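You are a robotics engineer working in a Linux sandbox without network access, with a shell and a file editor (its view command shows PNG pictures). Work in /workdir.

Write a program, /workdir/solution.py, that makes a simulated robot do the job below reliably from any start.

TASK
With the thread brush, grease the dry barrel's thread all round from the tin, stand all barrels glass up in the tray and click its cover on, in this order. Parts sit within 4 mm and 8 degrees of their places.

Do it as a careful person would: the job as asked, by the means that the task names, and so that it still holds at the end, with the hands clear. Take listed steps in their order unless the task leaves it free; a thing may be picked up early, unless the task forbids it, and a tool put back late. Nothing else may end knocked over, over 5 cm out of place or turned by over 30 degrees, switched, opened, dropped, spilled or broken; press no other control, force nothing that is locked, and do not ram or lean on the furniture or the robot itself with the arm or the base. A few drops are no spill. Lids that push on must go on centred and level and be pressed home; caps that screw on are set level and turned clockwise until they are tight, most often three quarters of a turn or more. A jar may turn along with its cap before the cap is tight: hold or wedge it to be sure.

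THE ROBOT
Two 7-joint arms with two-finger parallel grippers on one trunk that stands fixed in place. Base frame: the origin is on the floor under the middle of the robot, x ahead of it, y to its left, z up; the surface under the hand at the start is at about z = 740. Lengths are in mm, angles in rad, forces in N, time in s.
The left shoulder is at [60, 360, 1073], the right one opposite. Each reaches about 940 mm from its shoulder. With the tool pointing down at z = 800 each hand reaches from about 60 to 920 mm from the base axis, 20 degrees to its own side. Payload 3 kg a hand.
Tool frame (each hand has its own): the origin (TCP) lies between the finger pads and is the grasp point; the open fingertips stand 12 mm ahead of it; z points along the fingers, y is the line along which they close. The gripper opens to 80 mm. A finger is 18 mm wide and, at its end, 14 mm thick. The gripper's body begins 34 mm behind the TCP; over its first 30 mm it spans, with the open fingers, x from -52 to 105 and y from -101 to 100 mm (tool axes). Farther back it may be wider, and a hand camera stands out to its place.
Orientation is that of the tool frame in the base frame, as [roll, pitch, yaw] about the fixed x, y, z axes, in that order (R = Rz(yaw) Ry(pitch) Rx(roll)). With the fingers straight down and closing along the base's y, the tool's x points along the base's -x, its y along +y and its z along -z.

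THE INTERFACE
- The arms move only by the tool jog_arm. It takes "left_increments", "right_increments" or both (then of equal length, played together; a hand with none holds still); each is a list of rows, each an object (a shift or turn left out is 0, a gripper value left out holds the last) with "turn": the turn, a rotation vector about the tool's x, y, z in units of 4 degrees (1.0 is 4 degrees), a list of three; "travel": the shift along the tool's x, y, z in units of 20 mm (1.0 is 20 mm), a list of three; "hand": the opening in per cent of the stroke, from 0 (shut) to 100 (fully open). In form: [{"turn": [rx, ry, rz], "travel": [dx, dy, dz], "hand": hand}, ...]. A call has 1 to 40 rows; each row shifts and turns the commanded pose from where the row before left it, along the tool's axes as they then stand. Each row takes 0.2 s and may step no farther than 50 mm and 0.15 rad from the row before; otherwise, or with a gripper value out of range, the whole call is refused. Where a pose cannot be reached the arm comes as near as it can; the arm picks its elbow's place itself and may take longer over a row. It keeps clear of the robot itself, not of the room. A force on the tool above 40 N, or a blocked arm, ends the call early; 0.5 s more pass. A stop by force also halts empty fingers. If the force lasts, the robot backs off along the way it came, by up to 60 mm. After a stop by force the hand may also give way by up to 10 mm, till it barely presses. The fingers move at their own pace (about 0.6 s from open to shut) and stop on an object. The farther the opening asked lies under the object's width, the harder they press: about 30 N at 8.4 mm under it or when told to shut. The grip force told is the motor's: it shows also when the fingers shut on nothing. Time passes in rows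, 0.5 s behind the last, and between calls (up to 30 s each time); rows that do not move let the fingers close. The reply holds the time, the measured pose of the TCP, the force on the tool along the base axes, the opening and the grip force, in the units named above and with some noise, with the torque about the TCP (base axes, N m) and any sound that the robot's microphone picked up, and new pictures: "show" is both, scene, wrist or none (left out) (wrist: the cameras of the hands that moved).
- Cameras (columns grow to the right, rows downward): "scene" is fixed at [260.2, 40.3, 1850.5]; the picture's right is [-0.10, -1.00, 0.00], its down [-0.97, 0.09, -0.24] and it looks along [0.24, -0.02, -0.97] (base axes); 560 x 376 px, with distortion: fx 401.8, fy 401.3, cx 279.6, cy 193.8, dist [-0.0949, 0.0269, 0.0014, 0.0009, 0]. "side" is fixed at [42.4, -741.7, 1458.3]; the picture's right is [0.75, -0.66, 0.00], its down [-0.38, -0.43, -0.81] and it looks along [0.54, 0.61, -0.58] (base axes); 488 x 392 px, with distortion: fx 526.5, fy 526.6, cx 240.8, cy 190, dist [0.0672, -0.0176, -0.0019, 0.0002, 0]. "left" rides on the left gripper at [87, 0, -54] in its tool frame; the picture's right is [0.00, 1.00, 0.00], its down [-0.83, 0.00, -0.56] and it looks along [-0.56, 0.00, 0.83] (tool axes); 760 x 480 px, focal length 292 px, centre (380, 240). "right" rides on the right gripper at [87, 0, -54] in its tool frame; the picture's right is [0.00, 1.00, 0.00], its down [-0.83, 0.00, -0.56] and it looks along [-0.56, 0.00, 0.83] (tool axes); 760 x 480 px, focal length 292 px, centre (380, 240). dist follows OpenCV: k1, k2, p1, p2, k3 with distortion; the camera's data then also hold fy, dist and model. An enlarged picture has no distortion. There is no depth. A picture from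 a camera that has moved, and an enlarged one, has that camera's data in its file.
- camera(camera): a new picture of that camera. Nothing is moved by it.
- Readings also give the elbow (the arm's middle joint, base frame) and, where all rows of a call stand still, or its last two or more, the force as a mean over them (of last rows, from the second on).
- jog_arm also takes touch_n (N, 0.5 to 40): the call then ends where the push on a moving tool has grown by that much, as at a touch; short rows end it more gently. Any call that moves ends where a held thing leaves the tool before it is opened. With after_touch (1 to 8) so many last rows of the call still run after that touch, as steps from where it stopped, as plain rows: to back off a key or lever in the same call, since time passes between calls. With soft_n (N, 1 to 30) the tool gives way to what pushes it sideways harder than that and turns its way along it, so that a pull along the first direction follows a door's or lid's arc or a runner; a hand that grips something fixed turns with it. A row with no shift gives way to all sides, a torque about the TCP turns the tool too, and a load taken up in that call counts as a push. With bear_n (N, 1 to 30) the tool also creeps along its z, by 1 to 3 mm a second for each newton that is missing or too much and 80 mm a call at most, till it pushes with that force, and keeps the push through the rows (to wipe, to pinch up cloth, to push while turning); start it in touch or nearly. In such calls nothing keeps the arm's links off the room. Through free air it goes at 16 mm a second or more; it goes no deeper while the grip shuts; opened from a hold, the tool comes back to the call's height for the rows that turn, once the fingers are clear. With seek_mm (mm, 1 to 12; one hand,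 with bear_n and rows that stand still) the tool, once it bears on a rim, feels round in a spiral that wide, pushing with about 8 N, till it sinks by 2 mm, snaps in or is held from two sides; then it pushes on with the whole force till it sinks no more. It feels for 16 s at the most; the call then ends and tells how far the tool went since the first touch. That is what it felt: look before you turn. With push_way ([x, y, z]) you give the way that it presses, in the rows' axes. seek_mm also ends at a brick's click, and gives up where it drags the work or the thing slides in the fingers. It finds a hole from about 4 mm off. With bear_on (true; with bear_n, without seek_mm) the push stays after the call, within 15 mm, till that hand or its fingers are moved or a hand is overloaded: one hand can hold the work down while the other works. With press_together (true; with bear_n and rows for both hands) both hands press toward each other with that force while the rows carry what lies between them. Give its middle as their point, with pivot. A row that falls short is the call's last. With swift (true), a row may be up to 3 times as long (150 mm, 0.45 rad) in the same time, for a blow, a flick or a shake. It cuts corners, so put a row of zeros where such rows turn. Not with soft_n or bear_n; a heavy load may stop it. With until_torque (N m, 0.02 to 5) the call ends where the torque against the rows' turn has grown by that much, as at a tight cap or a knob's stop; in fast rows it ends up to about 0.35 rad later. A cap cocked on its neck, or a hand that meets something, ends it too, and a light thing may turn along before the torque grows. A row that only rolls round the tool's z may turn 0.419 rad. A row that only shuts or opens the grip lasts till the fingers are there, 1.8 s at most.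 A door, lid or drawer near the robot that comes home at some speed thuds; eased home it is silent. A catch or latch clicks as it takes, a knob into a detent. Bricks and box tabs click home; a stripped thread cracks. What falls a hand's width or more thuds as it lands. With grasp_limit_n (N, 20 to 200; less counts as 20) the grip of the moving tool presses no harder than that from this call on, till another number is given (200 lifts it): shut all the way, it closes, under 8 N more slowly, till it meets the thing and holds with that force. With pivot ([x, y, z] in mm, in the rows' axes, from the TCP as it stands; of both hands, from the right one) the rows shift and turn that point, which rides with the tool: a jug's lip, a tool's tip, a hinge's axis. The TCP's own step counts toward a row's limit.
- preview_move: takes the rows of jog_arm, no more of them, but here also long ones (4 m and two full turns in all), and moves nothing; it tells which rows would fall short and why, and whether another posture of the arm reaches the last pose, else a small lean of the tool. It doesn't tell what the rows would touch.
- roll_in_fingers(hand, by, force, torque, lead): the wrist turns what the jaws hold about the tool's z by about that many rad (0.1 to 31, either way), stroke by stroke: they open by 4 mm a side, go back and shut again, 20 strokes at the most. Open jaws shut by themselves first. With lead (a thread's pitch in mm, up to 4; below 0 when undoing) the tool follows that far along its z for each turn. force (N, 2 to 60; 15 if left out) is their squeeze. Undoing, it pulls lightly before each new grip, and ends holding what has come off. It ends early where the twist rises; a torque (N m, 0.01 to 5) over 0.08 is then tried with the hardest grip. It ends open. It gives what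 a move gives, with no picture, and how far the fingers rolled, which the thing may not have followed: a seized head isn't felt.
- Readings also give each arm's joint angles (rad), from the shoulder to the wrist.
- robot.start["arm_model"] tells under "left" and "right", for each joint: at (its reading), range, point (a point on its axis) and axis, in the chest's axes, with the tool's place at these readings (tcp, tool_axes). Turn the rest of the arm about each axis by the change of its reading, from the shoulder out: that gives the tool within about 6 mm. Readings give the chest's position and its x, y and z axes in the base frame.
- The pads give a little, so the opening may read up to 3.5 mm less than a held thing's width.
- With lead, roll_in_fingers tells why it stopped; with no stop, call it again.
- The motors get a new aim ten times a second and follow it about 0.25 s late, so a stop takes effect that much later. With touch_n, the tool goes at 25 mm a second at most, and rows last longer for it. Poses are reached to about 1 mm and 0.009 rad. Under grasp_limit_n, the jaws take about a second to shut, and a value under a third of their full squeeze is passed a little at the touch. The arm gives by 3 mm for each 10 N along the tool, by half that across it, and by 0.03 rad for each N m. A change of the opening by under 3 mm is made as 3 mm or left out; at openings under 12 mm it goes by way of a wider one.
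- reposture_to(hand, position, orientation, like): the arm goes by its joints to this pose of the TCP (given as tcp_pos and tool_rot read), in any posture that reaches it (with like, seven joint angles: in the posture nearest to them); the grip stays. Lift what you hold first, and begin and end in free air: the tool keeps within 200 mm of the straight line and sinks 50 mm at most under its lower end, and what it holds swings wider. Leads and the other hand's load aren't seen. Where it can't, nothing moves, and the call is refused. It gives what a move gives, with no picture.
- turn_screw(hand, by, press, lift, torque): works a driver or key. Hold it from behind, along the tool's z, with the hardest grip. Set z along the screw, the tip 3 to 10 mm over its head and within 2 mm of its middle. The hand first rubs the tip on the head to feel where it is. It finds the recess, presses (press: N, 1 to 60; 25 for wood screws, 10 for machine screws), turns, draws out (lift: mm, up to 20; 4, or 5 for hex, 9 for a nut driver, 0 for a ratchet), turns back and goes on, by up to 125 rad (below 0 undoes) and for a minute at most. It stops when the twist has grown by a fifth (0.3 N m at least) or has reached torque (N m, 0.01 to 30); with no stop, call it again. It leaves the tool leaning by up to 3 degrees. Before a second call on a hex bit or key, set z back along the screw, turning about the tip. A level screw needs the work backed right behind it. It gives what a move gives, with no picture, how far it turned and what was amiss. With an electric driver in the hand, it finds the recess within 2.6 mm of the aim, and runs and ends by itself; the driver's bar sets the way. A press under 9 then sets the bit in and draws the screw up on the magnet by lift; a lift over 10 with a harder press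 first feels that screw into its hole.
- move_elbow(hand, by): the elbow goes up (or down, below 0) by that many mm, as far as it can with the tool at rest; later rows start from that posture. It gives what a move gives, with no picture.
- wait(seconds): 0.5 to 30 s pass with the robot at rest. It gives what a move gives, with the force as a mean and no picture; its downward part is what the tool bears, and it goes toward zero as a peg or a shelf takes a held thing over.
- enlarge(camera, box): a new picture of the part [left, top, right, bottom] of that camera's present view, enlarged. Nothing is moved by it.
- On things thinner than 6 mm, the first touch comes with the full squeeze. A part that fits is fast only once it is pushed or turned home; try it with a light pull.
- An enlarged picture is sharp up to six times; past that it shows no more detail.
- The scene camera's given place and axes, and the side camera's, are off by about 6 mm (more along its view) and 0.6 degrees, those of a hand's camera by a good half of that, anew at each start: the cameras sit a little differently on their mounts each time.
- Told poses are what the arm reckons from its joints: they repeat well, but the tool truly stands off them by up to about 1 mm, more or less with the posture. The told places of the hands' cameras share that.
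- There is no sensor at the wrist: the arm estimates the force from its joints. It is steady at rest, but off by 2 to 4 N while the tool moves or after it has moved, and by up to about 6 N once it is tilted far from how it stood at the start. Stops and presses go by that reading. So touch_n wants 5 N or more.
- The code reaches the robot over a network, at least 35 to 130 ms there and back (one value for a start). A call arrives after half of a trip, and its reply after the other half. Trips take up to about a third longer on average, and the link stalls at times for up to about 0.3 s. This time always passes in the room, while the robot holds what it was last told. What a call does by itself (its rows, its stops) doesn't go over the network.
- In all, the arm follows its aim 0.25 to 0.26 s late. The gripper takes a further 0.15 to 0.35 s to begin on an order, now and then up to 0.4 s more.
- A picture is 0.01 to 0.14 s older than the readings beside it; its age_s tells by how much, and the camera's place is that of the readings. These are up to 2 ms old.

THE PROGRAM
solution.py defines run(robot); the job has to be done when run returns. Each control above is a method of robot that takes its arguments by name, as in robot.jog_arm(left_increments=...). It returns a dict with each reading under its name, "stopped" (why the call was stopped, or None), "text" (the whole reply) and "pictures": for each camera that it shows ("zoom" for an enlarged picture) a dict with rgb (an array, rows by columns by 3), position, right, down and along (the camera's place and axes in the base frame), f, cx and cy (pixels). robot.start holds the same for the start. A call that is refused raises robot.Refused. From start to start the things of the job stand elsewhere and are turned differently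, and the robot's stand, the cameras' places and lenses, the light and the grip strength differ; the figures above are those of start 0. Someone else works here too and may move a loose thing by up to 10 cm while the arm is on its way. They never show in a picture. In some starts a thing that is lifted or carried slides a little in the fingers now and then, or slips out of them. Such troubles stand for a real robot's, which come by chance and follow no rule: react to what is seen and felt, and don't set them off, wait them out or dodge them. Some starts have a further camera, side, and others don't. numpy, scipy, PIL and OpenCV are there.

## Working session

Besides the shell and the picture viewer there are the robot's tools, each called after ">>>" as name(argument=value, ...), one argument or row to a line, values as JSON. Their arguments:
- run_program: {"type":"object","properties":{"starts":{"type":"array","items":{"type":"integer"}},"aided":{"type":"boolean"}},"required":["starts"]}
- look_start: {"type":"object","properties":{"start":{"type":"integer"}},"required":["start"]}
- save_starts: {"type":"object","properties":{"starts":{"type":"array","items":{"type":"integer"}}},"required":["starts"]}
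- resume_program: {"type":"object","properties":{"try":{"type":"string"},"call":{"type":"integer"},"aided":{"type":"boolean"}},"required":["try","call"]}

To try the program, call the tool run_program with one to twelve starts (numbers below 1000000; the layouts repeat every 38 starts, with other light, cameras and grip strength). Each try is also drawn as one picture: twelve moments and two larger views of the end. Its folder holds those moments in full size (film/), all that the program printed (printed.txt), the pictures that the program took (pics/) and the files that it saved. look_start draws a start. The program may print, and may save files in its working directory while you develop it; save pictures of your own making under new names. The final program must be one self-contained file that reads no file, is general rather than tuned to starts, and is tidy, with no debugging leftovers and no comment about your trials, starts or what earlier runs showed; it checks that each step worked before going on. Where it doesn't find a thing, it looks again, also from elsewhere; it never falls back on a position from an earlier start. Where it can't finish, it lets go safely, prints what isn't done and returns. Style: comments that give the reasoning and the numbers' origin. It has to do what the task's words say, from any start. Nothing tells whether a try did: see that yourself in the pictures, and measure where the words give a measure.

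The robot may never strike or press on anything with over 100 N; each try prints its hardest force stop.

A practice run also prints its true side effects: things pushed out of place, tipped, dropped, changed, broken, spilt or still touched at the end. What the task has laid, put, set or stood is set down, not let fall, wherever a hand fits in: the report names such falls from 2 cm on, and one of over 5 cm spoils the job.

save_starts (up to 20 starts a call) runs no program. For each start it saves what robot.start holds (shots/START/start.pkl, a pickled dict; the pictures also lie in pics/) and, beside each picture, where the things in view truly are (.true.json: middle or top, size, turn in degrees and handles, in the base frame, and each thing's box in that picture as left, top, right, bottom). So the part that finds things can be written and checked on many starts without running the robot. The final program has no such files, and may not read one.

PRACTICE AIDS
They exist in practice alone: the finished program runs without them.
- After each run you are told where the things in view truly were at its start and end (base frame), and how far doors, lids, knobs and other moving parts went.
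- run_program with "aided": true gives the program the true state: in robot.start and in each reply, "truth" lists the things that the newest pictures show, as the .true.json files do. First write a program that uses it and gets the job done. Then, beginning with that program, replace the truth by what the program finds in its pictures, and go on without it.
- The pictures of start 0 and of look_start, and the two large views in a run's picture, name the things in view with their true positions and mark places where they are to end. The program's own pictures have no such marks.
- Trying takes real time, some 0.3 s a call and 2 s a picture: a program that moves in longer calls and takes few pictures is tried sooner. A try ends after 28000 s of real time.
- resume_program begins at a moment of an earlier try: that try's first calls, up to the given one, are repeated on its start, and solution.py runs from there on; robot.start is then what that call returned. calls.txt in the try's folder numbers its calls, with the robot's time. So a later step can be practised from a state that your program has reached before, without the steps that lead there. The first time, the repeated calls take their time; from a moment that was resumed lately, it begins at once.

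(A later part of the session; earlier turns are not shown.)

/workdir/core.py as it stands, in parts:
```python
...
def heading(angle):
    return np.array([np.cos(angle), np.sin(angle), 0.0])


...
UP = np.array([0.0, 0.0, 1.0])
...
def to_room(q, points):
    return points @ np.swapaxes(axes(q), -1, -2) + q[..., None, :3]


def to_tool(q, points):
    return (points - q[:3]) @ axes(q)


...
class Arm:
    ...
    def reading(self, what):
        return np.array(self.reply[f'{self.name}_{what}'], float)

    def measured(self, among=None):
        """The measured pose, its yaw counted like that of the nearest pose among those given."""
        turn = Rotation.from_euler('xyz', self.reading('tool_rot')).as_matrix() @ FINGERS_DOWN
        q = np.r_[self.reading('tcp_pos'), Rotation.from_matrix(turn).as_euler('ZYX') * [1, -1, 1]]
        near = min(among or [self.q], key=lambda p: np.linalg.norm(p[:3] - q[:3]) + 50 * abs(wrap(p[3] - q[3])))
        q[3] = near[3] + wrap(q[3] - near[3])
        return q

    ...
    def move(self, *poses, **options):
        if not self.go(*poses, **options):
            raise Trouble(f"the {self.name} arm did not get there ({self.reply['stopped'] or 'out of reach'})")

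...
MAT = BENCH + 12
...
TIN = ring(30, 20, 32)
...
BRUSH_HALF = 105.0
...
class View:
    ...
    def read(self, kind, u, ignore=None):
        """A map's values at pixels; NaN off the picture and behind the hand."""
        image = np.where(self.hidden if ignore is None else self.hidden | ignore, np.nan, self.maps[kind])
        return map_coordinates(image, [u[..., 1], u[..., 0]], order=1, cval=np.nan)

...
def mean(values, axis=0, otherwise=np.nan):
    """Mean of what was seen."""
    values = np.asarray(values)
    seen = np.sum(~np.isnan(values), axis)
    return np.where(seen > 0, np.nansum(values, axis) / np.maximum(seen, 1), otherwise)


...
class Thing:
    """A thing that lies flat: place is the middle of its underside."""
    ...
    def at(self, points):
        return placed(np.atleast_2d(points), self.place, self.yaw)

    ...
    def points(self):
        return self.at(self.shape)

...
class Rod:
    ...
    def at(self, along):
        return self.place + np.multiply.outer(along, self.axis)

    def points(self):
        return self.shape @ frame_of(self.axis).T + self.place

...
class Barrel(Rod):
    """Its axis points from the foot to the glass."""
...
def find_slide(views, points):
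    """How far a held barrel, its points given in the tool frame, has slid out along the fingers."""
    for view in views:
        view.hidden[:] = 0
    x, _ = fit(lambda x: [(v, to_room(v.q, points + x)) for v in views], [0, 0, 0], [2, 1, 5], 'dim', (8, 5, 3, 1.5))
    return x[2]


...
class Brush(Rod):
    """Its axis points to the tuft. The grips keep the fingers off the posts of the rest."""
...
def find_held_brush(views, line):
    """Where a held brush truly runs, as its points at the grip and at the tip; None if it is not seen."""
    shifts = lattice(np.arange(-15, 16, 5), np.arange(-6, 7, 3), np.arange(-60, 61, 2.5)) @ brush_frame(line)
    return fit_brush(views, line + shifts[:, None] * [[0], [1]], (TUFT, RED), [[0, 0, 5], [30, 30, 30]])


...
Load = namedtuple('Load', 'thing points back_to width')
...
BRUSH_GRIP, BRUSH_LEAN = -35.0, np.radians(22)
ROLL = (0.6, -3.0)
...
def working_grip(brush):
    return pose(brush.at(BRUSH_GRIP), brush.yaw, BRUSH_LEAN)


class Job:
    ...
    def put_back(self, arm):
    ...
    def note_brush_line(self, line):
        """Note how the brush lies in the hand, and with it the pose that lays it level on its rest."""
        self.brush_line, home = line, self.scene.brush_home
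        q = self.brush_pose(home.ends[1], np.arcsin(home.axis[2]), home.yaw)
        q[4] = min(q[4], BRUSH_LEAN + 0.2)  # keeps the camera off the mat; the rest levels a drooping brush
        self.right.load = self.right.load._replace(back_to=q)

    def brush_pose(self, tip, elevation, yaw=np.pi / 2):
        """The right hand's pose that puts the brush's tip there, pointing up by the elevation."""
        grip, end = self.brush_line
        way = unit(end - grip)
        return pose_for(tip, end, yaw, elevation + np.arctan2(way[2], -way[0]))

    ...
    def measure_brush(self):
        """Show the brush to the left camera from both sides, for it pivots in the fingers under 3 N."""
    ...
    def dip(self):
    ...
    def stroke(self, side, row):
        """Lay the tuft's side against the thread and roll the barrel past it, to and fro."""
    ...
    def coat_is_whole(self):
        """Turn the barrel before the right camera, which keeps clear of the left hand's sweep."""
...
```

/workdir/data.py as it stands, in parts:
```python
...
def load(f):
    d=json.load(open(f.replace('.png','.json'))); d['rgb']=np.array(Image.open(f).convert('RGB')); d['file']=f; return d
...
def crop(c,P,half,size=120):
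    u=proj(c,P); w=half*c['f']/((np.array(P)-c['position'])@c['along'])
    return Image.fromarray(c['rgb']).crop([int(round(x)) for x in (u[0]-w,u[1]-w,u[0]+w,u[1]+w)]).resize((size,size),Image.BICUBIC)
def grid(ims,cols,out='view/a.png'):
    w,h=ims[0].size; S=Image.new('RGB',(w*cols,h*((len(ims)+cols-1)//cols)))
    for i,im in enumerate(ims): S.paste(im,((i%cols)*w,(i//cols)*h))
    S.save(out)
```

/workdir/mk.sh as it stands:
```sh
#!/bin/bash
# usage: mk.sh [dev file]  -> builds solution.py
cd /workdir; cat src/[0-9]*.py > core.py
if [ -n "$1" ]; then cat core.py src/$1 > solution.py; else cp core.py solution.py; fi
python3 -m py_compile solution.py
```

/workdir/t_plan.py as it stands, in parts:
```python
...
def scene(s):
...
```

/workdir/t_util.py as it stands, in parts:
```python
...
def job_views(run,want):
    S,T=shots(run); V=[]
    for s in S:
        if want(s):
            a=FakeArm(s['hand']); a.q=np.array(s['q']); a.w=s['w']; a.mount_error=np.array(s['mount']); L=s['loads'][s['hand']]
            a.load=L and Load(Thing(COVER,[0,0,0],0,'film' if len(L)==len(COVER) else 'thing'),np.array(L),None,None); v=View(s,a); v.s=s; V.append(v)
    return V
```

```bash
cd /workdir && python3 - <<'E'
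import glob
from PIL import Image, ImageDraw
import numpy as np
from data import grid
ims=[]
for r in ['046_start83','046_start87','046_start95','052_start108','052_start110','046_start99']:
    fs=sorted(glob.glob(f'runs/{r}/pics/*_zoom.png'),key=lambda f:int(f.split('/')[-1].split('_')[0]))[:5]
    for f in fs:
        im=Image.open(f).convert('RGB').crop((200,20,560,440)).rotate(180).resize((150,175)); ImageDraw.Draw(im).text((2,2),r[4:],fill=(255,255,0)); ims.append(im)
    print(r,[l.strip()[:60] for l in open(f'runs/{r}/out.txt') if 'contact' in l or 'Starting' in l or 'coat ' in l or 'slide' in l][:30])
grid(ims,10,'view/b.png')
E
```

```text
046_start83 ['contact -1 11.7 3.3 0.1', 'contact -1 11.0 3.4 0.0', 'contact 1 11.2 3.4 -1.0', 'contact 1 8.8 2.9 1.7', 'contact -1 9.5 3.5 -1.9', 'contact -1 9.0 2.7 -0.4', 'contact 1 10.0 3.6 1.3', 'contact 1 11.0 2.8 2.7', 'coat -0.03689980591105827', 'Starting over from a fresh look: the thread is not greased a', 'contact -1 9.7 3.4 -0.9', 'contact -1 11.2 3.5 -0.4', 'contact 1 11.3 3.1 1.5', 'contact 1 11.7 2.9 0.9', 'contact -1 11.5 3.6 -0.5', 'contact -1 9.5 3.1 -0.3', 'contact 1 11.0 3.0 -1.1', 'contact 1 9.8 4.1 2.7', 'coat 0.8636048740011238']
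046_start87 ['contact -1 11.0 2.7 -0.1', 'contact -1 11.3 3.1 1.3', 'contact 1 9.8 3.6 2.1', 'contact 1 11.0 2.7 3.9', 'contact -1 11.0 3.0 -1.1', 'contact -1 11.0 2.7 -0.7', 'contact 1 13.0 2.6 0.9', 'contact 1 13.0 3.0 0.9', 'coat -0.4197936005644741', 'Starting over from a fresh look: the thread is not greased a', 'contact -1 9.2 3.4 -1.3', 'contact -1 11.7 3.0 -1.2', 'contact 1 11.2 2.9 1.0', 'contact 1 9.8 2.7 5.2', 'contact -1 13.0 3.0 -0.8', 'contact -1 9.7 3.2 0.1', 'contact 1 11.2 3.0 -0.8', 'contact 1 9.0 1.7 1.5', 'coat 0.8862786201565496']
046_start95 ['contact -1 11.0 2.7 0.2', 'contact -1 11.2 3.1 1.8', 'contact 1 9.0 2.9 -1.4', 'contact 1 9.0 2.5 0.9', 'contact -1 9.8 3.3 -0.7', 'contact -1 11.8 2.8 0.1', 'contact 1 11.0 2.7 -0.7', 'contact 1 11.0 2.8 -0.3', 'coat -0.20807069321068036', 'Starting over from a fresh look: the thread is not greased a', 'contact -1 9.2 2.2 0.2', 'contact -1 9.3 3.1 0.8', 'contact 1 11.0 2.9 -0.4', 'contact 1 11.0 2.9 0.1', 'contact -1 9.8 2.8 1.4', 'contact -1 13.0 3.5 -0.3', 'contact 1 11.0 2.8 -1.2', 'contact 1 11.3 2.9 -0.4', 'coat 0.8179917804629897']
052_start108 ['slide 1.2999999999999972', 'slide 0.10000000000000142', 'contact -1 11.0 2.7 -0.6', 'contact -1 11.0 2.9 -0.8', 'slide 0.10000000000000142', 'contact 1 11.2 2.7 0.7', 'contact 1 11.7 3.2 2.1', 'slide 0.10000000000000142', 'contact -1 11.0 2.8 -0.6', 'contact -1 11.0 2.7 -0.4', 'Starting over from a fresh look: the left arm did not get th', 'slide 0.3999999999999986', 'Starting over from a fresh look: the left arm did not get th', 'slide 0.0', 'slide 0.0', 'contact -1 9.8 3.5 -1.5', 'contact -1 13.0 2.8 -0.1', 'slide 0.0', 'contact 1 9.8 3.0 0.6', 'contact 1 11.3 2.7 2.5', 'coat -0.28949870517465587', 'Starting over from a fresh look: the thread is not greased a',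 'slide -1.6000000000000014', 'slide -1.1000000000000014', 'contact -1 11.0 2.8 -1.1', 'contact -1 11.3 3.5 -3.3', 'slide -0.7999999999999972', 'contact 1 11.0 3.0 2.2', 'contact 1 11.0 2.9 3.0', 'slide -0.8999999999999986']
052_start110 ['slide 1.7999999999999972', 'slide 0.7000000000000028', 'contact -1 9.0 3.1 0.3', 'contact -1 11.0 3.4 1.5', 'slide 1.8999999999999986', 'contact 1 11.0 3.2 -0.4', 'contact 1 13.0 2.7 -0.9', 'slide 2.0', 'contact -1 9.0 2.5 0.5', 'contact -1 13.0 3.7 0.6', 'slide 0.7999999999999972', 'contact 1 9.8 3.1 -1.3', 'contact 1 13.0 3.9 -3.2', 'coat 0.5581572345677688', 'Starting over from a fresh look: the thread is not greased a', 'slide 1.2999999999999972', 'slide 1.6000000000000014', 'contact -1 13.0 3.5 0.2', 'contact -1 11.8 2.8 1.0', 'slide 1.7999999999999972', 'contact 1 9.5 3.2 -0.0', 'contact 1 11.0 3.1 -0.0', 'slide 1.7999999999999972', 'contact -1 13.0 2.8 0.2', 'contact -1 11.2 3.3 0.1', 'slide 1.0', 'contact 1 11.7 2.9 -0.1', 'contact 1 11.0 2.7 -0.2', 'coat 0.8887387773927276', 'Starting over from a fresh look: a barrel is not where it wa']
046_start99 ['contact -1 9.7 3.4 -0.1', 'contact -1 9.5 3.4 0.9', 'contact 1 11.0 3.1 -2.6', 'contact 1 11.7 2.9 0.1', 'contact -1 11.0 2.7 0.0', 'contact -1 12.0 2.7 -0.7', 'contact 1 11.8 3.0 -0.9', 'contact 1 13.0 3.3 -0.0', 'coat 0.7749384027165996', 'Starting over from a fresh look: the thread is not greased a', 'contact -1 9.5 3.6 0.2', 'contact -1 13.0 2.7 0.1', 'contact 1 13.0 2.7 -0.5', 'contact 1 13.0 3.2 -0.2', 'contact -1 9.8 3.2 -1.0', 'contact -1 13.0 3.3 -0.4', 'contact 1 11.0 2.8 1.6', 'contact 1 11.5 3.0 2.5', 'coat 0.7894650276263754']
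```

View /workdir/view/b.png

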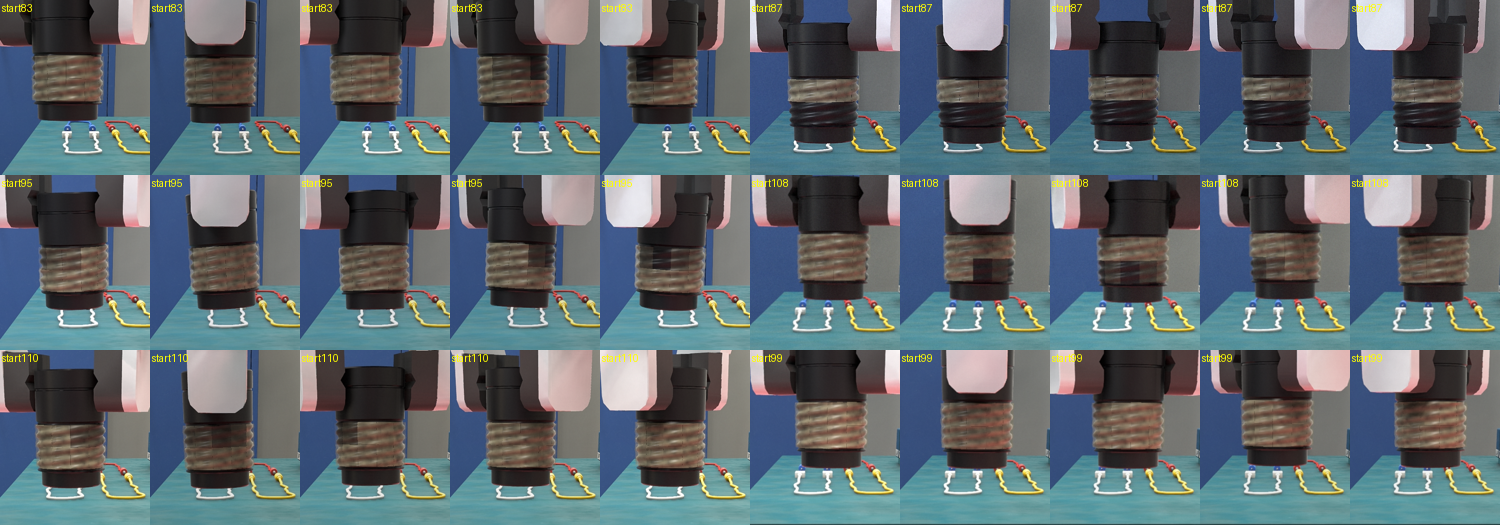

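```bash
cd /workdir && python3 - <<'E'
import json
L=json.load(open('runs/063_start103/log.json'))['log']
for s in L:
    if s['n'] in (485,487):
        print(s['tag'],s['qs'],[t for t in s['truth'] if 'brush' in t['name'] or 'dry' in t['name']])
E
ls runs/063_start103/pics | grep "^000"
```

```text
grease>load_brush>measure_brush {'left': [489.9, 184.1, 859.9, -3.003592653589793, -0.0, -0.0015926535897932137], 'right': [489.6, 5.3, 825.9, 1.5635926535897935, 0.42900000000000005, 0.005592653589792995]} [{'name': 'thread brush', 'centre': [490.0, 40.0, 828.0], 'size': [210.0, 9.0, 8.0], 'yaw': 90.0, 'tilt': 4, 'foot_top_z': [816.0, 839.0]}, {'name': 'dry barrel', 'centre': [491.0, 184.0, 841.0], 'size': [24.0, 24.0, 36.0], 'yaw': -25.0, 'tilt': 0, 'foot_top_z': [823.0, 859.0]}]
grease>load_brush>measure_brush {'left': [489.9, 184.0, 860.1, 0.6015926535897934, -2.220446049250313e-16, 0.0005926535897932128], 'right': [489.6, 5.3, 825.9, 1.5635926535897935, 0.42900000000000005, 0.005592653589792995]} [{'name': 'thread brush', 'centre': [490.0, 40.0, 828.0], 'size': [210.0, 9.0, 8.0], 'yaw': 90.0, 'tilt': 4, 'foot_top_z': [816.0, 839.0]}, {'name': 'dry barrel', 'centre': [489.0, 183.0, 841.0], 'size': [24.0, 24.0, 36.0], 'yaw': -178.0, 'tilt': 0, 'foot_top_z': [823.0, 859.0]}]
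000_left.json
000_left.png
000_right.json
000_right.png
000_scene.json
000_scene.png
000_side.json
000_side.png
```

```bash
cd /workdir && cat > src/dev_t.py <<'E'

def setup(robot, place):
    job = Job(robot); L, R = job.arms
    L.q[3] = -1.2; L.q = L.measured(); R.q[3] = 1.57; R.q = R.measured()
    job.work_place = np.array(place, float); job.foot = job.work_place - 35 * UP
    b = Barrel(job.foot + 18 * UP, UP)
    L.load = Load(b, to_tool(L.q, b.points()), L.q, 23)
    br = Brush((470, -145, 774), (0, 1, 0)); q = working_grip(br)
    R.load = Load(br, to_tool(q, br.points()), q, 7.5)
    class S:
        brush_home = br
        def route(s, arm, a, b, load): return [b]
    job.scene = S()
    job.note_brush_line(to_tool(q, br.at([BRUSH_GRIP, BRUSH_HALF])))
    return job
def tell(job, tag):
    r = job.robot.enlarge(camera='left', box=[330, 170, 430, 270])
    T = {t['name']: t for t in r['truth']}
    br, ba = T.get('thread brush'), T.get('dry barrel')
    print(tag, 'yaw', job.left.q[3].round(1), 'brush', br and (br['centre'], br['tilt'], br['foot_top_z']), 'barrel', ba and (ba['centre'], ba['tilt'], ba['foot_top_z']),
          'tip over foot', br and ba and br['foot_top_z'][1] - 4 - ba['foot_top_z'][0], job.left.reading('wrist_force'))
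def run(robot):
    job = setup(robot, (490, 184, 860))
    job.measure_brush()
    _roll = job.roll_to
    def roll_to(yaw, turn=0.4):
        if turn > 0.2: return _roll(yaw)
        tell(job, 'start')
        for y in np.linspace(job.left.q[3], yaw, 7)[1:]:
            _roll(y, turn); tell(job, '   ')
    job.roll_to = roll_to
    job.stroke(1, 15.5)
    job.measure_brush()
    job.stroke(-1, 15.5)
E
./mk.sh dev_t.py
```

```text
(no output)
```

>>> resume_program(
  try="063_start103",
  call=483,
  aided=true,
)

```text
start 103: the program ran to its end; ended at 1127 s after 86 calls; force stops 0; side effects: tu dry is still touched; picture: runs/064_start103/film.png
truly, at the start (base frame, mm): thread brush middle [470.0, -145.0, 774.0], turned 90.0 degrees; dry barrel middle [699.0, -243.0, 770.0], turned 14.0 degrees; small blister tray middle [642.0, -114.0, 763.0], turned -90.0 degrees; finished barrel middle [541.0, -138.0, 770.0], turned -19.0 degrees; finished barrel middle [446.0, 78.0, 770.0], turned -152.0 degrees; finished barrel middle [539.0, -48.0, 770.0], turned 135.0 degrees; finished barrel middle [726.0, -116.0, 770.0], turned 158.0 degrees; finished barrel middle [580.0, 219.0, 770.0], turned -72.0 degrees; finished barrel middle [489.0, 133.0, 770.0], turned -3.0 degrees; finished barrel middle [746.0, -16.0, 770.0], turned -59.0 degrees; small clear cover middle [651.0, -437.0, 762.0], turned -143.0 degrees; lot hole plate middle [625.0, 115.0, 754.0], turned -94.0 degrees; grease tin middle [530.0, -240.0, 762.0], turned -95.0 degrees; tray leaflet middle [908.0, -7.0, 873.0], turned -99.0 degrees
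truly, at the end (base frame, mm): thread brush middle [471.0, 55.0, 824.0], turned 90.0 degrees; dry barrel middle [490.0, 185.0, 840.0], turned -25.0 degrees; small blister tray middle [642.0, -114.0, 763.0], turned -90.0 degrees; finished barrel middle [541.0, -138.0, 770.0], turned -19.0 degrees; finished barrel middle [446.0, 78.0, 770.0], turned -152.0 degrees; finished barrel middle [539.0, -48.0, 770.0], turned 135.0 degrees; finished barrel middle [726.0, -116.0, 770.0], turned 158.0 degrees; finished barrel middle [580.0, 219.0, 770.0], turned -72.0 degrees; finished barrel middle [489.0, 133.0, 770.0], turned -3.0 degrees; finished barrel middle [746.0, -16.0, 770.0], turned -59.0 degrees; small clear cover middle [651.0, -437.0, 762.0], turned -143.0 degrees; lot hole plate middle [625.0, 115.0, 754.0], turned -94.0 degrees; grease tin middle [530.0, -240.0, 762.0], turned -95.0 degrees; tray leaflet middle [908.0, -7.0, 873.0], turned -99.0 degrees
3.0, 859.0]) tip over foot 14.0 [-3.2 -1.6  0.5]
    yaw 0.0 brush ([504.0, 81.0, 823.0], 8, [804.0, 841.0]) barrel ([489.0, 184.0, 840.0], 0, [822.0, 858.0]) tip over foot 15.0 [-1.7 -0.2  0.7]
    yaw 0.6 brush ([504.0, 80.0, 823.0], 8, [804.0, 841.0]) barrel ([490.0, 183.0, 841.0], 0, [823.0, 859.0]) tip over foot 14.0 [-2.7  1.1 -0.4]
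   tuft [ 0.6  0.4 -0.2  0.6] 0.59
   slide 3.200000000000003
   contact -1 13.0 2.6 -0.5
start yaw -3.0 brush ([478.0, 91.0, 823.0], 9, [802.0, 843.0]) barrel ([492.0, 184.0, 841.0], 1, [823.0, 860.0]) tip over foot 16.0 [-0.8  0.6  0.6]
    yaw -2.4 brush ([478.0, 91.0, 822.0], 9, [802.0, 843.0]) barrel ([492.0, 184.0, 841.0], 1, [823.0, 859.0]) tip over foot 16.0 [4.3 0.6 0.7]
    yaw -1.8 brush ([478.0, 91.0, 823.0], 9, [802.0, 843.0]) barrel ([492.0, 185.0, 841.0], 1, [823.0, 859.0]) tip over foot 16.0 [2.8 1.3 1.5]
    yaw -1.2 brush ([478.0, 91.0, 822.0], 9, [801.0, 843.0]) barrel ([490.0, 185.0, 841.0], 0, [823.0, 859.0]) tip over foot 16.0 [3.2 0.1 0.7]
    yaw -0.6 brush ([478.0, 91.0, 823.0], 9, [802.0, 844.0]) barrel ([490.0, 185.0, 841.0], 0, [823.0, 859.0]) tip over foot 17.0 [3.5 0.6 1.1]
    yaw 0.0 brush ([478.0, 91.0, 823.0], 9, [801.0, 844.0]) barrel ([490.0, 183.0, 841.0], 0, [823.0, 859.0]) tip over foot 17.0 [3.1 2.1 0.6]
    yaw 0.6 brush ([477.0, 91.0, 823.0], 9, [801.0, 844.0]) barrel ([489.0, 184.0, 841.0], 0, [823.0, 859.0]) tip over foot 17.0 [ 4.7  1.5 -0.1]
   contact -1 13.0 3.3 1.6
start yaw 0.6 brush ([477.0, 91.0, 824.0], 10, [802.0, 845.0]) barrel ([489.0, 184.0, 841.0], 0, [823.0, 859.0]) tip over foot 18.0 [ 4.7  1.5 -0.1]
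    yaw -0.0 brush ([477.0, 91.0, 824.0], 9, [803.0, 845.0]) barrel ([489.0, 184.0, 841.0], 0, [823.0, 859.0]) tip over foot 18.0 [ 4.3 -0.3  1.4]
    yaw -0.6 brush ([477.0, 91.0, 824.0], 9, [803.0, 846.0]) barrel ([489.0, 184.0, 841.0], 0, [823.0, 859.0]) tip over foot 19.0 [ 3.8 -0.7  1.6]
    yaw -1.2 brush ([478.0, 91.0, 824.0], 9, [803.0, 846.0]) barrel ([490.0, 185.0, 841.0], 0, [823.0, 859.0]) tip over foot 19.0 [ 2.8 -0.1  2. ]
    yaw -1.8 brush ([478.0, 91.0, 824.0], 9, [803.0, 845.0]) barrel ([490.0, 184.0, 841.0], 0, [823.0, 859.0]) tip over foot 18.0 [ 2.6 -0.4  0.9]
    yaw -2.4 brush ([478.0, 91.0, 825.0], 9, [803.0, 846.0]) barrel ([490.0, 184.0, 842.0], 0, [824.0, 860.0]) tip over foot 18.0 [ 3.3 -0.6  0.4]
    yaw -3.0 brush ([478.0, 91.0, 824.0], 9, [803.0, 846.0]) barrel ([491.0, 185.0, 841.0], 0, [823.0, 859.0]) tip over foot 19.0 [3.1 0.7 1.2]
```

```bash
cd /workdir && head -22 runs/064_start103/printed.txt | cut -c1-200; python3 - <<'E'
import glob
from PIL import Image, ImageDraw
from data import grid
fs=sorted(glob.glob('runs/064_start103/pics/*_zoom.png'),key=lambda f:int(f.split('/')[-1].split('_')[0]))
print(len(fs))
grid([Image.open(f).convert('RGB').resize((200,200)) for f in fs[-28:]],7,'view/b.png')
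E
```

```text
   tuft [-0.8 -0.4 -0.8  0.6] 0.57
   slide 3.200000000000003
   contact 1 9.0 2.5 0.1
start yaw 0.6 brush ([504.0, 81.0, 822.0], 8, [803.0, 840.0]) barrel ([489.0, 183.0, 841.0], 1, [823.0, 860.0]) tip over foot 13.0 [0.4 0.1 1.8]
    yaw 0.0 brush ([504.0, 81.0, 822.0], 8, [803.0, 840.0]) barrel ([489.0, 184.0, 841.0], 0, [823.0, 859.0]) tip over foot 13.0 [-2.3  0.   0.8]
    yaw -0.6 brush ([504.0, 81.0, 822.0], 8, [803.0, 840.0]) barrel ([489.0, 184.0, 841.0], 0, [823.0, 859.0]) tip over foot 13.0 [-3.2 -0.5  0.4]
    yaw -1.2 brush ([504.0, 81.0, 822.0], 8, [803.0, 840.0]) barrel ([490.0, 185.0, 841.0], 0, [822.0, 859.0]) tip over foot 14.0 [-3.3 -0.1  1. ]
    yaw -1.8 brush ([504.0, 81.0, 822.0], 8, [803.0, 840.0]) barrel ([490.0, 185.0, 840.0], 1, [822.0, 859.0]) tip over foot 14.0 [-2.7  0.9  1.3]
    yaw -2.4 brush ([504.0, 81.0, 822.0], 8, [803.0, 841.0]) barrel ([491.0, 185.0, 841.0], 0, [823.0, 859.0]) tip over foot 14.0 [-4.1  1.1  1.6]
    yaw -3.0 brush ([504.0, 81.0, 822.0], 8, [803.0, 840.0]) barrel ([491.0, 185.0, 840.0], 0, [822.0, 858.0]) tip over foot 14.0 [-4.   0.2  2. ]
   contact 1 9.2 3.1 1.4
start yaw -3.0 brush ([505.0, 80.0, 823.0], 8, [804.0, 842.0]) barrel ([491.0, 184.0, 840.0], 0, [822.0, 858.0]) tip over foot 16.0 [-4.   0.2  2. ]
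    yaw -2.4 brush ([505.0, 80.0, 823.0], 8, [804.0, 842.0]) barrel ([491.0, 184.0, 842.0], 0, [823.0, 860.0]) tip over foot 15.0 [-3.8 -0.7  1.2]
    yaw -1.8 brush ([504.0, 80.0, 823.0], 8, [804.0, 842.0]) barrel ([491.0, 185.0, 841.0], 0, [823.0, 859.0]) tip over foot 15.0 [-3.3  0.2  0.9]
    yaw -1.2 brush ([504.0, 81.0, 823.0], 8, [804.0, 841.0]) barrel ([490.0, 184.0, 841.0], 0, [823.0, 859.0]) tip over foot 14.0 [-2.8 -0.3  1.6]
    yaw -0.6 brush ([504.0, 81.0, 823.0], 8, [804.0, 841.0]) barrel ([490.0, 184.0, 841.0], 0, [823.0, 859.0]) tip over foot 14.0 [-3.2 -1.6  0.5]
    yaw 0.0 brush ([504.0, 81.0, 823.0], 8, [804.0, 841.0]) barrel ([489.0, 184.0, 840.0], 0, [822.0, 858.0]) tip over foot 15.0 [-1.7 -0.2  0.7]
    yaw 0.6 brush ([504.0, 80.0, 823.0], 8, [804.0, 841.0]) barrel ([490.0, 183.0, 841.0], 0, [823.0, 859.0]) tip over foot 14.0 [-2.7  1.1 -0.4]
   tuft [ 0.6  0.4 -0.2  0.6] 0.59
   slide 3.200000000000003
   contact -1 13.0 2.6 -0.5
start yaw -3.0 brush ([478.0, 91.0, 823.0], 9, [802.0, 843.0]) barrel ([492.0, 184.0, 841.0], 1, [823.0, 860.0]) tip over foot 16.0 [-0.8  0.6  0.6]
28
```

View /workdir/view/b.png

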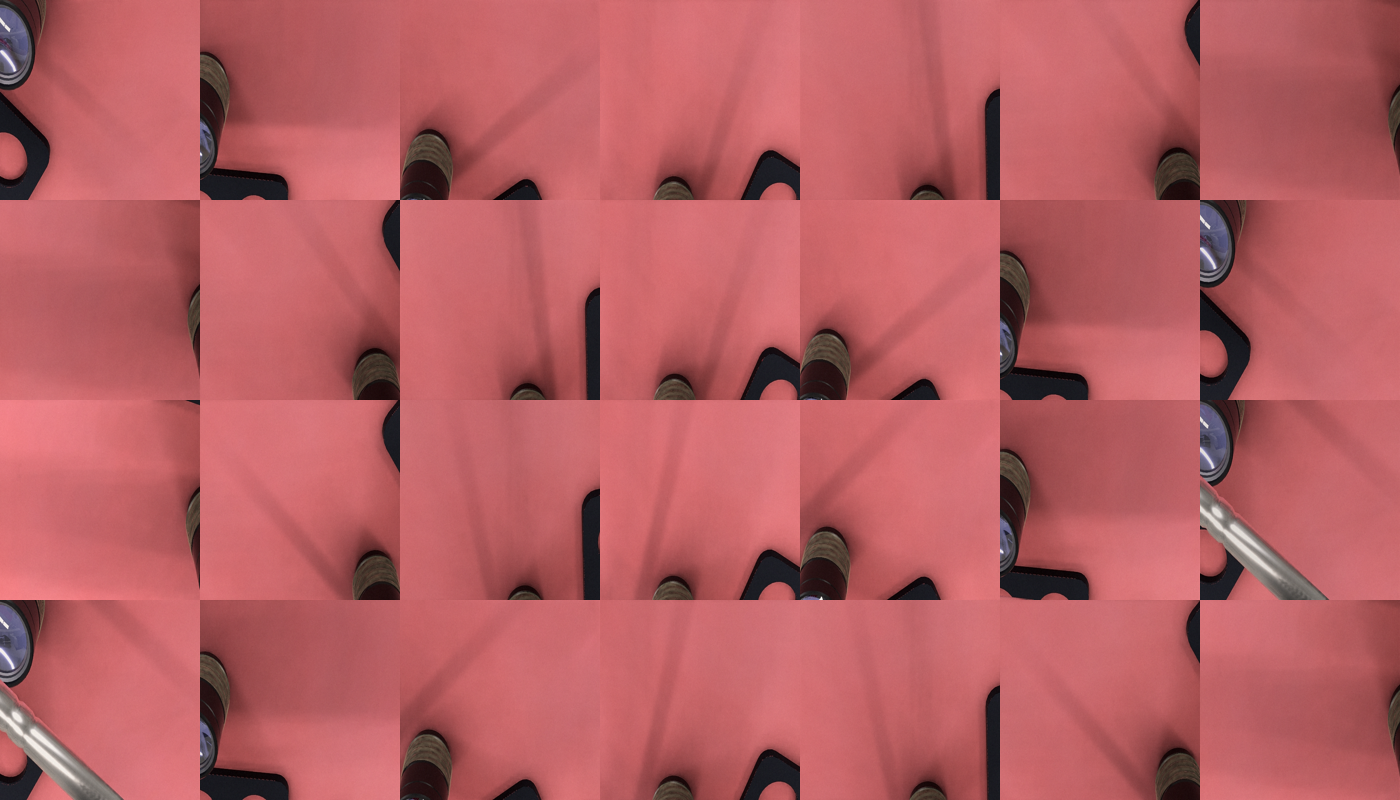

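```bash
cd /workdir && python3 - <<'E'
s=open('src/dev_t.py').read()
s=s[:s.index('def tell')]+'''
def tell(job, tag, want):
    r = job.robot.camera(camera='left')
    T = {t['name']: t for t in r['truth']}
    br, ba = T.get('thread brush'), T.get('dry barrel')
    tip = to_room(job.right.measured(), job.brush_line)[1]
    print(tag, 'want', want, 'believed', (tip - job.foot).round(1), 'true', br and ba and (br['foot_top_z'][1] - 4 - ba['foot_top_z'][0], br['foot_top_z'], br['tilt'], ba['foot_top_z']), 'tipz', tip[2].round(1))
def run(robot):
    job = setup(robot, (490, 184, 860))
    job.scene.tin = Thing(TIN, (530, -240, MAT), 0, 'pale')
    for k, side in enumerate((1, -1, -1, 1, -1, 1)):
        if k > 2: job.dip()
        job.measure_brush(); tell(job, f'side {side} measured', 0)
        row = 15.5
        def beside(gap, past, height=row): return job.brush_pose(job.foot + [side * gap, past, height], 0.14)
        job.roll_to(ROLL[::side][0])
        job.right.move(beside(24, -30), beside(24, 5), step=5, rest=2); tell(job, '   free', row)
        job.right.move(beside(11, 5), step=8, rest=3); tell(job, '   contact', row)
        job.right.move(beside(24, 5), step=8, rest=3); tell(job, '   free', row)
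        job.right.move(beside(24, -30), rest=0)
'''
open('src/dev_t.py','w').write(s)
E
./mk.sh dev_t.py
```

```text
(no output)
```

>>> resume_program(
  try="063_start103",
  call=483,
  aided=true,
)

```text
start 103: the program crashed; ended at 1125 s after 79 calls; force stops 0; side effects: none; picture: runs/065_start103/film.png
truly, at the start (base frame, mm): thread brush middle [470.0, -145.0, 774.0], turned 90.0 degrees; dry barrel middle [699.0, -243.0, 770.0], turned 14.0 degrees; small blister tray middle [642.0, -114.0, 763.0], turned -90.0 degrees; finished barrel middle [541.0, -138.0, 770.0], turned -19.0 degrees; finished barrel middle [446.0, 78.0, 770.0], turned -152.0 degrees; finished barrel middle [539.0, -48.0, 770.0], turned 135.0 degrees; finished barrel middle [726.0, -116.0, 770.0], turned 158.0 degrees; finished barrel middle [580.0, 219.0, 770.0], turned -72.0 degrees; finished barrel middle [489.0, 133.0, 770.0], turned -3.0 degrees; finished barrel middle [746.0, -16.0, 770.0], turned -59.0 degrees; small clear cover middle [651.0, -437.0, 762.0], turned -143.0 degrees; lot hole plate middle [625.0, 115.0, 754.0], turned -94.0 degrees; grease tin middle [530.0, -240.0, 762.0], turned -95.0 degrees; tray leaflet middle [908.0, -7.0, 873.0], turned -99.0 degrees
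truly, at the end (base frame, mm): thread brush middle [492.0, 36.0, 825.0], turned 90.0 degrees; dry barrel middle [491.0, 186.0, 770.0], turned -7.0 degrees; small blister tray middle [642.0, -114.0, 763.0], turned -90.0 degrees; finished barrel middle [541.0, -138.0, 770.0], turned -19.0 degrees; finished barrel middle [446.0, 78.0, 770.0], turned -152.0 degrees; finished barrel middle [539.0, -48.0, 770.0], turned 135.0 degrees; finished barrel middle [726.0, -116.0, 770.0], turned 158.0 degrees; finished barrel middle [580.0, 219.0, 770.0], turned -72.0 degrees; finished barrel middle [489.0, 133.0, 770.0], turned -3.0 degrees; finished barrel middle [746.0, -16.0, 770.0], turned -59.0 degrees; small clear cover middle [651.0, -437.0, 762.0], turned -143.0 degrees; lot hole plate middle [625.0, 115.0, 754.0], turned -94.0 degrees; grease tin middle [530.0, -240.0, 762.0], turned -95.0 degrees; tray leaflet middle [908.0, -7.0, 873.0], turned -99.0 degrees
]) tipz 837.4
   free want 15.5 believed [22.8  4.8 15.9] true (13.0, [803.0, 841.0], 8, [824.0, 860.0]) tipz 838.1
   tuft [ 0.  -0.1  1.1  0.8] 0.59
   slide 3.1000000000000014
side -1 measured want 0 believed [  1.5 -49.6   7.5] true (8.0, [816.0, 835.0], 3, [823.0, 859.0]) tipz 829.5
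   free want 15.5 believed [-23.1   5.2  15.4] true (16.0, [801.0, 843.0], 9, [823.0, 859.0]) tipz 837.3
   contact want 15.5 believed [-14.2   5.8  15.1] true (17.0, [802.0, 844.0], 9, [823.0, 859.0]) tipz 837.0
   free want 15.5 believed [-22.7   4.8  15. ] true (17.0, [802.0, 844.0], 9, [823.0, 859.0]) tipz 836.9
   tuft [-0.2 -0.   0.  -0.3] 0.57
   slide 3.0
side -1 measured want 0 believed [  1.  -30.7  12.4] true (12.0, [815.0, 838.0], 4, [822.0, 859.0]) tipz 834.4
   free want 15.5 believed [-23.9   5.2  15.5] true (15.0, [802.0, 841.0], 8, [822.0, 859.0]) tipz 837.6
   contact want 15.5 believed [-14.6   5.4  15.3] true (14.0, [801.0, 841.0], 8, [823.0, 859.0]) tipz 837.3
   free want 15.5 believed [-22.3   4.9  15.5] true (15.0, [803.0, 841.0], 8, [822.0, 859.0]) tipz 837.5
   tuft [ 0.1 -1.5 -0.4 -0.1] 0.57
   slide 3.799999999999997
side 1 measured want 0 believed [ -1.  -40.8  11.1] true (9.0, [816.0, 836.0], 3, [823.0, 860.0]) tipz 832.3
   free want 15.5 believed [25.2  4.7 16.7] true (15.0, [802.0, 841.0], 9, [822.0, 859.0]) tipz 837.9
   contact want 15.5 believed [12.1  5.2 16.1] true (15.0, [801.0, 841.0], 9, [822.0, 858.0]) tipz 837.3
   free want 15.5 believed [23.8  5.3 15.9] true (15.0, [802.0, 841.0], 9, [822.0, 859.0]) tipz 837.1
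Traceback (most recent call last):
  File "solution.py", line 1668, in run
    job.measure_brush(); tell(job, f'side {side} measured', 0)
    ~~~~~~~~~~~~~~~~~^^
  File "solution.py", line 1419, in measure_brush
    self.roll_to(roll)
    ~~~~~~~~~~~~^^^^^^
  File "solution.py", line 1405, in roll_to
    self.left.move(pose(self.work_place, yaw), turn=turn)
    ~~~~~~~~~~~~~~^^^^^^^^^^^^^^^^^^^^^^^^^^^^^^^^^^^^^^^
  File "solution.py", line 187, in move
    raise Trouble(f"the {self.name} arm did not get there ({self.reply['stopped'] or 'out of reach'})")
<run_path>.Trouble: the left arm did not get there (stopped in row 11 (left hand): the held thing left the tool; the commanded pose is now the measured one)
```

```bash
cd /workdir && cat t_util.py; cat > t24.py <<'E'
from t_util import *
import sys, pickle
from multiprocessing import Pool
def cases(run):
    V=job_views(run,lambda s:s['tag'].endswith('measure_brush'))
    out=[]
    for a,b in zip(V,V[1:]):
        if b.s['n']-a.s['n']!=2: continue
        T=[t for t in b.s['truth']+a.s['truth'] if 'brush' in t['name']]; D=[t for t in b.s['truth'] if 'dry' in t['name']]
        if not T or not D: continue
        t=T[0]; c=np.array(t['centre']); el=np.arcsin((t['foot_top_z'][1]-t['foot_top_z'][0]-8)/210)
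        way=heading(np.radians(t['yaw']))*np.cos(el)+UP*np.sin(el); c[2]=(np.mean(t['foot_top_z'])*2+c[2])/3
        out.append(([a,b],np.array([c-35*way,c+105*way]),D[0]))
    return out
def one(run):
    rng=np.random.default_rng(0); res=[]
    for views,line,D in cases(run):
        guess=line+rng.normal(0,1,3)*[1,3,1]+[[0,0,0],rng.normal(0,1,3)*[1,0,4]]
        with contextlib.redirect_stdout(None): L=find_held_brush(views,guess)
        if L is None: res.append([np.nan]*5); continue
        pts=np.array(views[0].s['loads']['left'])
        with contextlib.redirect_stdout(None): foot=views[0].q[2]-35-find_slide(views,pts)
        e=L[1]-line[1]; res.append([*e,foot-(D['foot_top_z'][0]+D['foot_top_z'][1]-36)/2,(L[0]-line[0])[2]])
    return run,np.array(res)
import contextlib
if __name__=='__main__':
    runs=sorted(sum([glob.glob(f'runs/{p}_*') for p in sys.argv[1:]],[])); A=[]
    for run,R in Pool(4).imap(one,runs):
        if len(R): A.append(R); print(run[5:],'along',R[:,1].round().astype(int)[:12],'up',(R[:,2]-R[:,3]).round(1)[:12],'tip',R[:,2].mean().round(1),'foot',R[:,3].mean().round(1))
    A=np.vstack(A); print(len(A),'nan',np.isnan(A[:,0]).sum(),'mean',np.nanmean(A,0).round(2),'sd',np.nanstd(A,0).round(2),'rel',np.nanmean(A[:,2]-A[:,3]).round(2),np.nanstd(A[:,2]-A[:,3]).round(2))
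E
nproc; time python3 t24.py 052 062 063
```

```text
from data import *
import subprocess,time
subprocess.run('cat src/[0-9]*.py > core.py',shell=True)
exec(open('core.py').read())
class FakeArm:
    def __init__(s,name): s.name=name; s.mount_error=np.zeros(6); s.w=80; s.load=None
    def measured(s): return s.q
    def width(s): return s.w
def views_of(run):
    S,T=shots(run); A={h:FakeArm(h) for h in('left','right')}; V=[]
    for s in S:
        a=A[s['hand']]; a.q=np.array(s['q']); v=View(s,a); v.tag=s['tag']; v.s=s; V.append(v)
    return V,T,A
def gray(m,sc=1.):
    m=np.nan_to_num(m,nan=.5); im=Image.fromarray((np.clip(m,0,1)*255).astype(np.uint8)[::-1,::-1]).convert('RGB')
    return im.resize((int(im.size[0]*sc),int(im.size[1]*sc)),Image.LANCZOS)
def job_views(run,want):
    S,T=shots(run); V=[]
    for s in S:
        if want(s):
            a=FakeArm(s['hand']); a.q=np.array(s['q']); a.w=s['w']; a.mount_error=np.array(s['mount']); L=s['loads'][s['hand']]
            a.load=L and Load(Thing(COVER,[0,0,0],0,'film' if len(L)==len(COVER) else 'thing'),np.array(L),None,None); v=View(s,a); v.s=s; V.append(v)
    return V
2
052_start102 along [-1  0  0  0 -1] up [-0.9  1.8 -0.4  0.6  0.7] tip -0.3 foot -0.6
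052_start103 along [0 0 0 0] up [0.3 0.2 1.4 0.5] tip 0.0 foot -0.6
052_start104 along [-1 -1 -1 -1  0] up [1.4 1.2 0.2 0.9 1.3] tip -1.1 foot -2.1
052_start106 along [-1 -1  0  0  1] up [0.3 0.4 1.3 2.1 0.5] tip -0.1 foot -1.1
052_start107 along [ 0  0 -2  0 -1] up [1.  0.7 1.2 1.1 0.6] tip 0.8 foot -0.1
052_start108 along [-1  0 -1 -1  0 -1 -1 -1 -1  0 -1  0] up [ 1.5 -0.5 -0.8 -0.3  1.6  1.1  1.3  0.1 -0.1  0.1 -0.4  0.9] tip 0.2 foot -0.1
052_start109 along [ 0 -1  0 -1 -1] up [-0.5  1.4  0.2  1.1  1.8] tip -0.5 foot -1.3
052_start110 along [ 0  0 -1  0 -1  0  0  0  0  0] up [1.5 1.  1.5 0.9 0.7 3.4 2.7 1.4 3.5 0.5] tip 0.5 foot -1.3
052_start112 along [ 1 -2  0] up [-44.6   0.5   0.8] tip -14.3 foot 0.1
062_start113 along [-1 -1 -2 -2 -1] up [ 1.5 -0.8  0.7  0.9  1. ] tip -0.9 foot -1.6
063_start1003 along [-1 -1 -1 -1 -1] up [-7.4 -0.   1.3 -0.6  0.5] tip -1.6 foot -0.3
063_start103 along [-1  0  0  0 -1 -1 -1 -1  0 -1  1  0] up [-0.2 -5.1 -2.4  0.7 -1.2  0.7  0.6  1.1  0.6 -0.3  0.2  1.1] tip -0.2 foot -0.5
063_start1034 along [-1 -1  0 -1 -1] up [0.2 0.9 0.5 1.4 0.9] tip 1.4 foot 0.6
063_start112 along [ 0 -1 -2  0  1 -1  0  1 -2] up [ 1.7  2.  -0.   2.2  0.4 -0.4 -0.5  0.  -1.2] tip -0.1 foot -0.6
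100 nan 0 mean [ 0.08 -0.49 -0.53 -0.65  0.81] sd [0.83 0.58 4.51 0.91 1.19] rel 0.12 4.7
real	0m39.752s
user	1m8.491s
sys	0m4.218s
```

```bash
cd /workdir; grep -n "plan\|held" runs/063_start1034/out.txt | head -8; grep "measure_brush\|travel\|dip" runs/063_start1034/drift.txt | sed -n 1,16p | cut -c1-60; python3 - <<'E'
import json
L=json.load(open('runs/063_start1034/log.json'))['log']
for s in L:
    if 36<s['n']<58: print(s['n'],s['tag'],s['hand'],[round(x,3) for x in s['mount']],[round(x,1) for x in s['qs']['left']])
E
```

```text
2:plan 23 t 44 grease 0 left 0.1 [662.3, 127.4, 787.0, -1.3, 0.0] [488.0, 256.0, 860.0, 0.0, 0.0]
4:   held 42 dry barre [-0.5  0.1  1. ] tilt 0
5:   held 44 dry barre [-0.2 -0.5  0.9] tilt 0
9:   held 46 thread br [1.3 0.3 2. ] tilt 22
10:   held 53 dry barre [ 0.  -0.1  1. ] tilt 0
11:   held 55 dry barre [-0.1 -0.1  0.7] tilt 0
18:   held 69 thread br [1.  0.1 1.8] tilt 21
19:   held 76 dry barre [0.4 0.1 0.8] tilt 0
1 r travel [ 0.4 -0.1 -0.5] [2. 1. 4.] [-0.1 -0.7 -0.6] 80.1
3 l travel [-0.5  0.1  0.1] [-2.  3. -2.] [-0.1 -0.9  0.1] 8
24 l travel [0.2 0.4 0.1] [-2.  2.  2.] [-1.1 -1.1 -0.1] 37.
30 l travel [-0.9  0.4  0.7] [-3.  4. -1.] [ 0.3 -1.2 -0.7] 
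31 r travel [-0.2 -0.4  0.1] [ 4. -0.  4.] [-0.5 -0.4 -0.1] 
33 r travel [-0.  -0.3 -0.1] [-6. -2.  5.] [-0.2 -1.  -0.1] 
40 r travel [-0.3  0.   0.9] [ 2.  1. -0.] [-1.1 -0.5 -0.1] 
45 r travel [-0.4  0.1 -0.4] [-3. -4.  2.] [-0.8 -0.1  0.6] 
47 r dip [ 0.   0.1 -0. ] [-0.  3.  0.] [-0.9 -1.1 -0.2] 7.5
48 r dip [ 1.  -0.8  1.8] [-0. 12.  0.] [-1.4 -4.3  6.5] 7.5
49 r dip [-0.7  0.9 -0.7] [ 2. -4. -4.] [-1.4 -0.8  0.3] 7.5
51 r travel [ 0.2 -0.1 -1.4] [-2. -0.  1.] [ 0.1 -2.6 -0.1] 
68 r travel [-1.2  0.2  0.3] [-5. -0. -6.] [-0.3  0.2  0.5] 
70 r dip [-0.  -0.4 -0.6] [-1.  3.  5.] [-1.1 -0.7  0.3] 7.5
71 r dip [-0.3 -0.4  1.7] [-3.  7. -2.] [-0.9 -4.2  7.9] 7.5
72 r dip [-0.5  0.6 -2.2] [-5. -2. -2.] [-0.6 -1.6  1.9] 7.5
42 grease>measure_brush left [3.405, -3.885, 3.258, 0.351, 0.287, 0.108] [487.6, 255.6, 860.0, 0.6, 0.0, -0.0]
44 grease>measure_brush left [3.405, -3.885, 3.258, 0.351, 0.287, 0.108] [488.3, 255.5, 859.9, -3.0, -0.0, -0.0]
46 grease>load_brush>dip right [0.159, -4.839, -1.777, -0.237, 0.072, 0.024] [488.3, 255.5, 859.9, -3.0, -0.0, -0.0]
53 grease>load_brush>measure_brush left [3.405, -3.885, 3.258, 0.351, 0.287, 0.108] [488.0, 255.9, 860.0, -3.0, -0.0, -0.0]
55 grease>load_brush>measure_brush left [3.405, -3.885, 3.258, 0.351, 0.287, 0.108] [487.8, 256.0, 859.7, 0.6, 0.0, 0.0]
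```

```bash
cd /workdir && cat > src/dev_t.py <<'E'

def setup(robot, place):
    job = Job(robot); L, R = job.arms
    L.q[3] = -1.2; L.q = L.measured(); R.q[3] = 1.57; R.q = R.measured()
    L.mount_error = np.array([3.405, -3.885, 3.258, 0.351, 0.287, 0.108]); R.mount_error = np.array([0.159, -4.839, -1.777, -0.237, 0.072, 0.024])
    job.work_place = np.array(place, float); job.foot = job.work_place - 35 * UP
    b = Barrel(job.foot + 18 * UP, UP)
    L.load = Load(b, to_tool(L.q, b.points()), L.q, 23)
    br = Brush((470, -45, 774), (0, 1, 0)); q = working_grip(br)
    R.load = Load(br, to_tool(q, br.points()), q, 7.5)
    class S:
        brush_home = brush = br
        def route(s, arm, a, b, load): return [b]
    job.scene = S()
    job.note_brush_line(to_tool(q, br.at([BRUSH_GRIP, BRUSH_HALF])))
    return job
def tell(job):
    T = {t['name']: t for t in job.robot.camera(camera='left')['truth']}
    br, ba = T['thread brush'], T['dry barrel']
    return br['foot_top_z'][1] - 4 - ba['foot_top_z'][0], br['centre'][1] + 104 - ba['centre'][1]
def run(robot):
    job = setup(robot, (488, 256, 860))
    for side, row, pull in TESTS:
        job.measure_brush()
        def beside(gap, past): return job.brush_pose(job.foot + [side * gap, past, row], 0.14)
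        start, end = ROLL[::-side if pull else side]
        job.roll_to(start)
        job.right.move(beside(24, -30), beside(24, 5), step=5, rest=2); a = tell(job)
        job.right.move(beside(11, 5), step=8, rest=3); b = tell(job); f = job.right.reply['left_wrist_force']
        job.roll_to(end, turn=0.11); c = tell(job)
        print('side', side, 'row', row, 'pull', pull, a, b, c, f)
        job.right.move(beside(24, 5), beside(24, -30), rest=0)
    job.put_back(job.right)
    job.roll_to(0.6)
    job.coat_is_whole()
TESTS = [(1, 13.5, 0), (-1, 13.5, 0)]
E
./mk.sh dev_t.py
cat > t25.py <<'E'
import glob,sys
from PIL import Image, ImageDraw
from data import grid
ims=[]
for n in sys.argv[1:]:
    r=glob.glob(f'runs/{n}_*')[0]
    print(n,[l.strip() for l in open(r+'/printed.txt') if l.startswith('side')])
    for f in sorted(glob.glob(r+'/pics/*_zoom.png'),key=lambda f:int(f.split('/')[-1].split('_')[0]))[-5:]:
        im=Image.open(f).convert('RGB').crop((200,20,560,440)).rotate(180).resize((150,175)); ImageDraw.Draw(im).text((2,2),n,fill=(255,255,0)); ims.append(im)
grid(ims,10 if len(ims)>5 else 5,'view/b.png')
E
```

```text
(no output)
```

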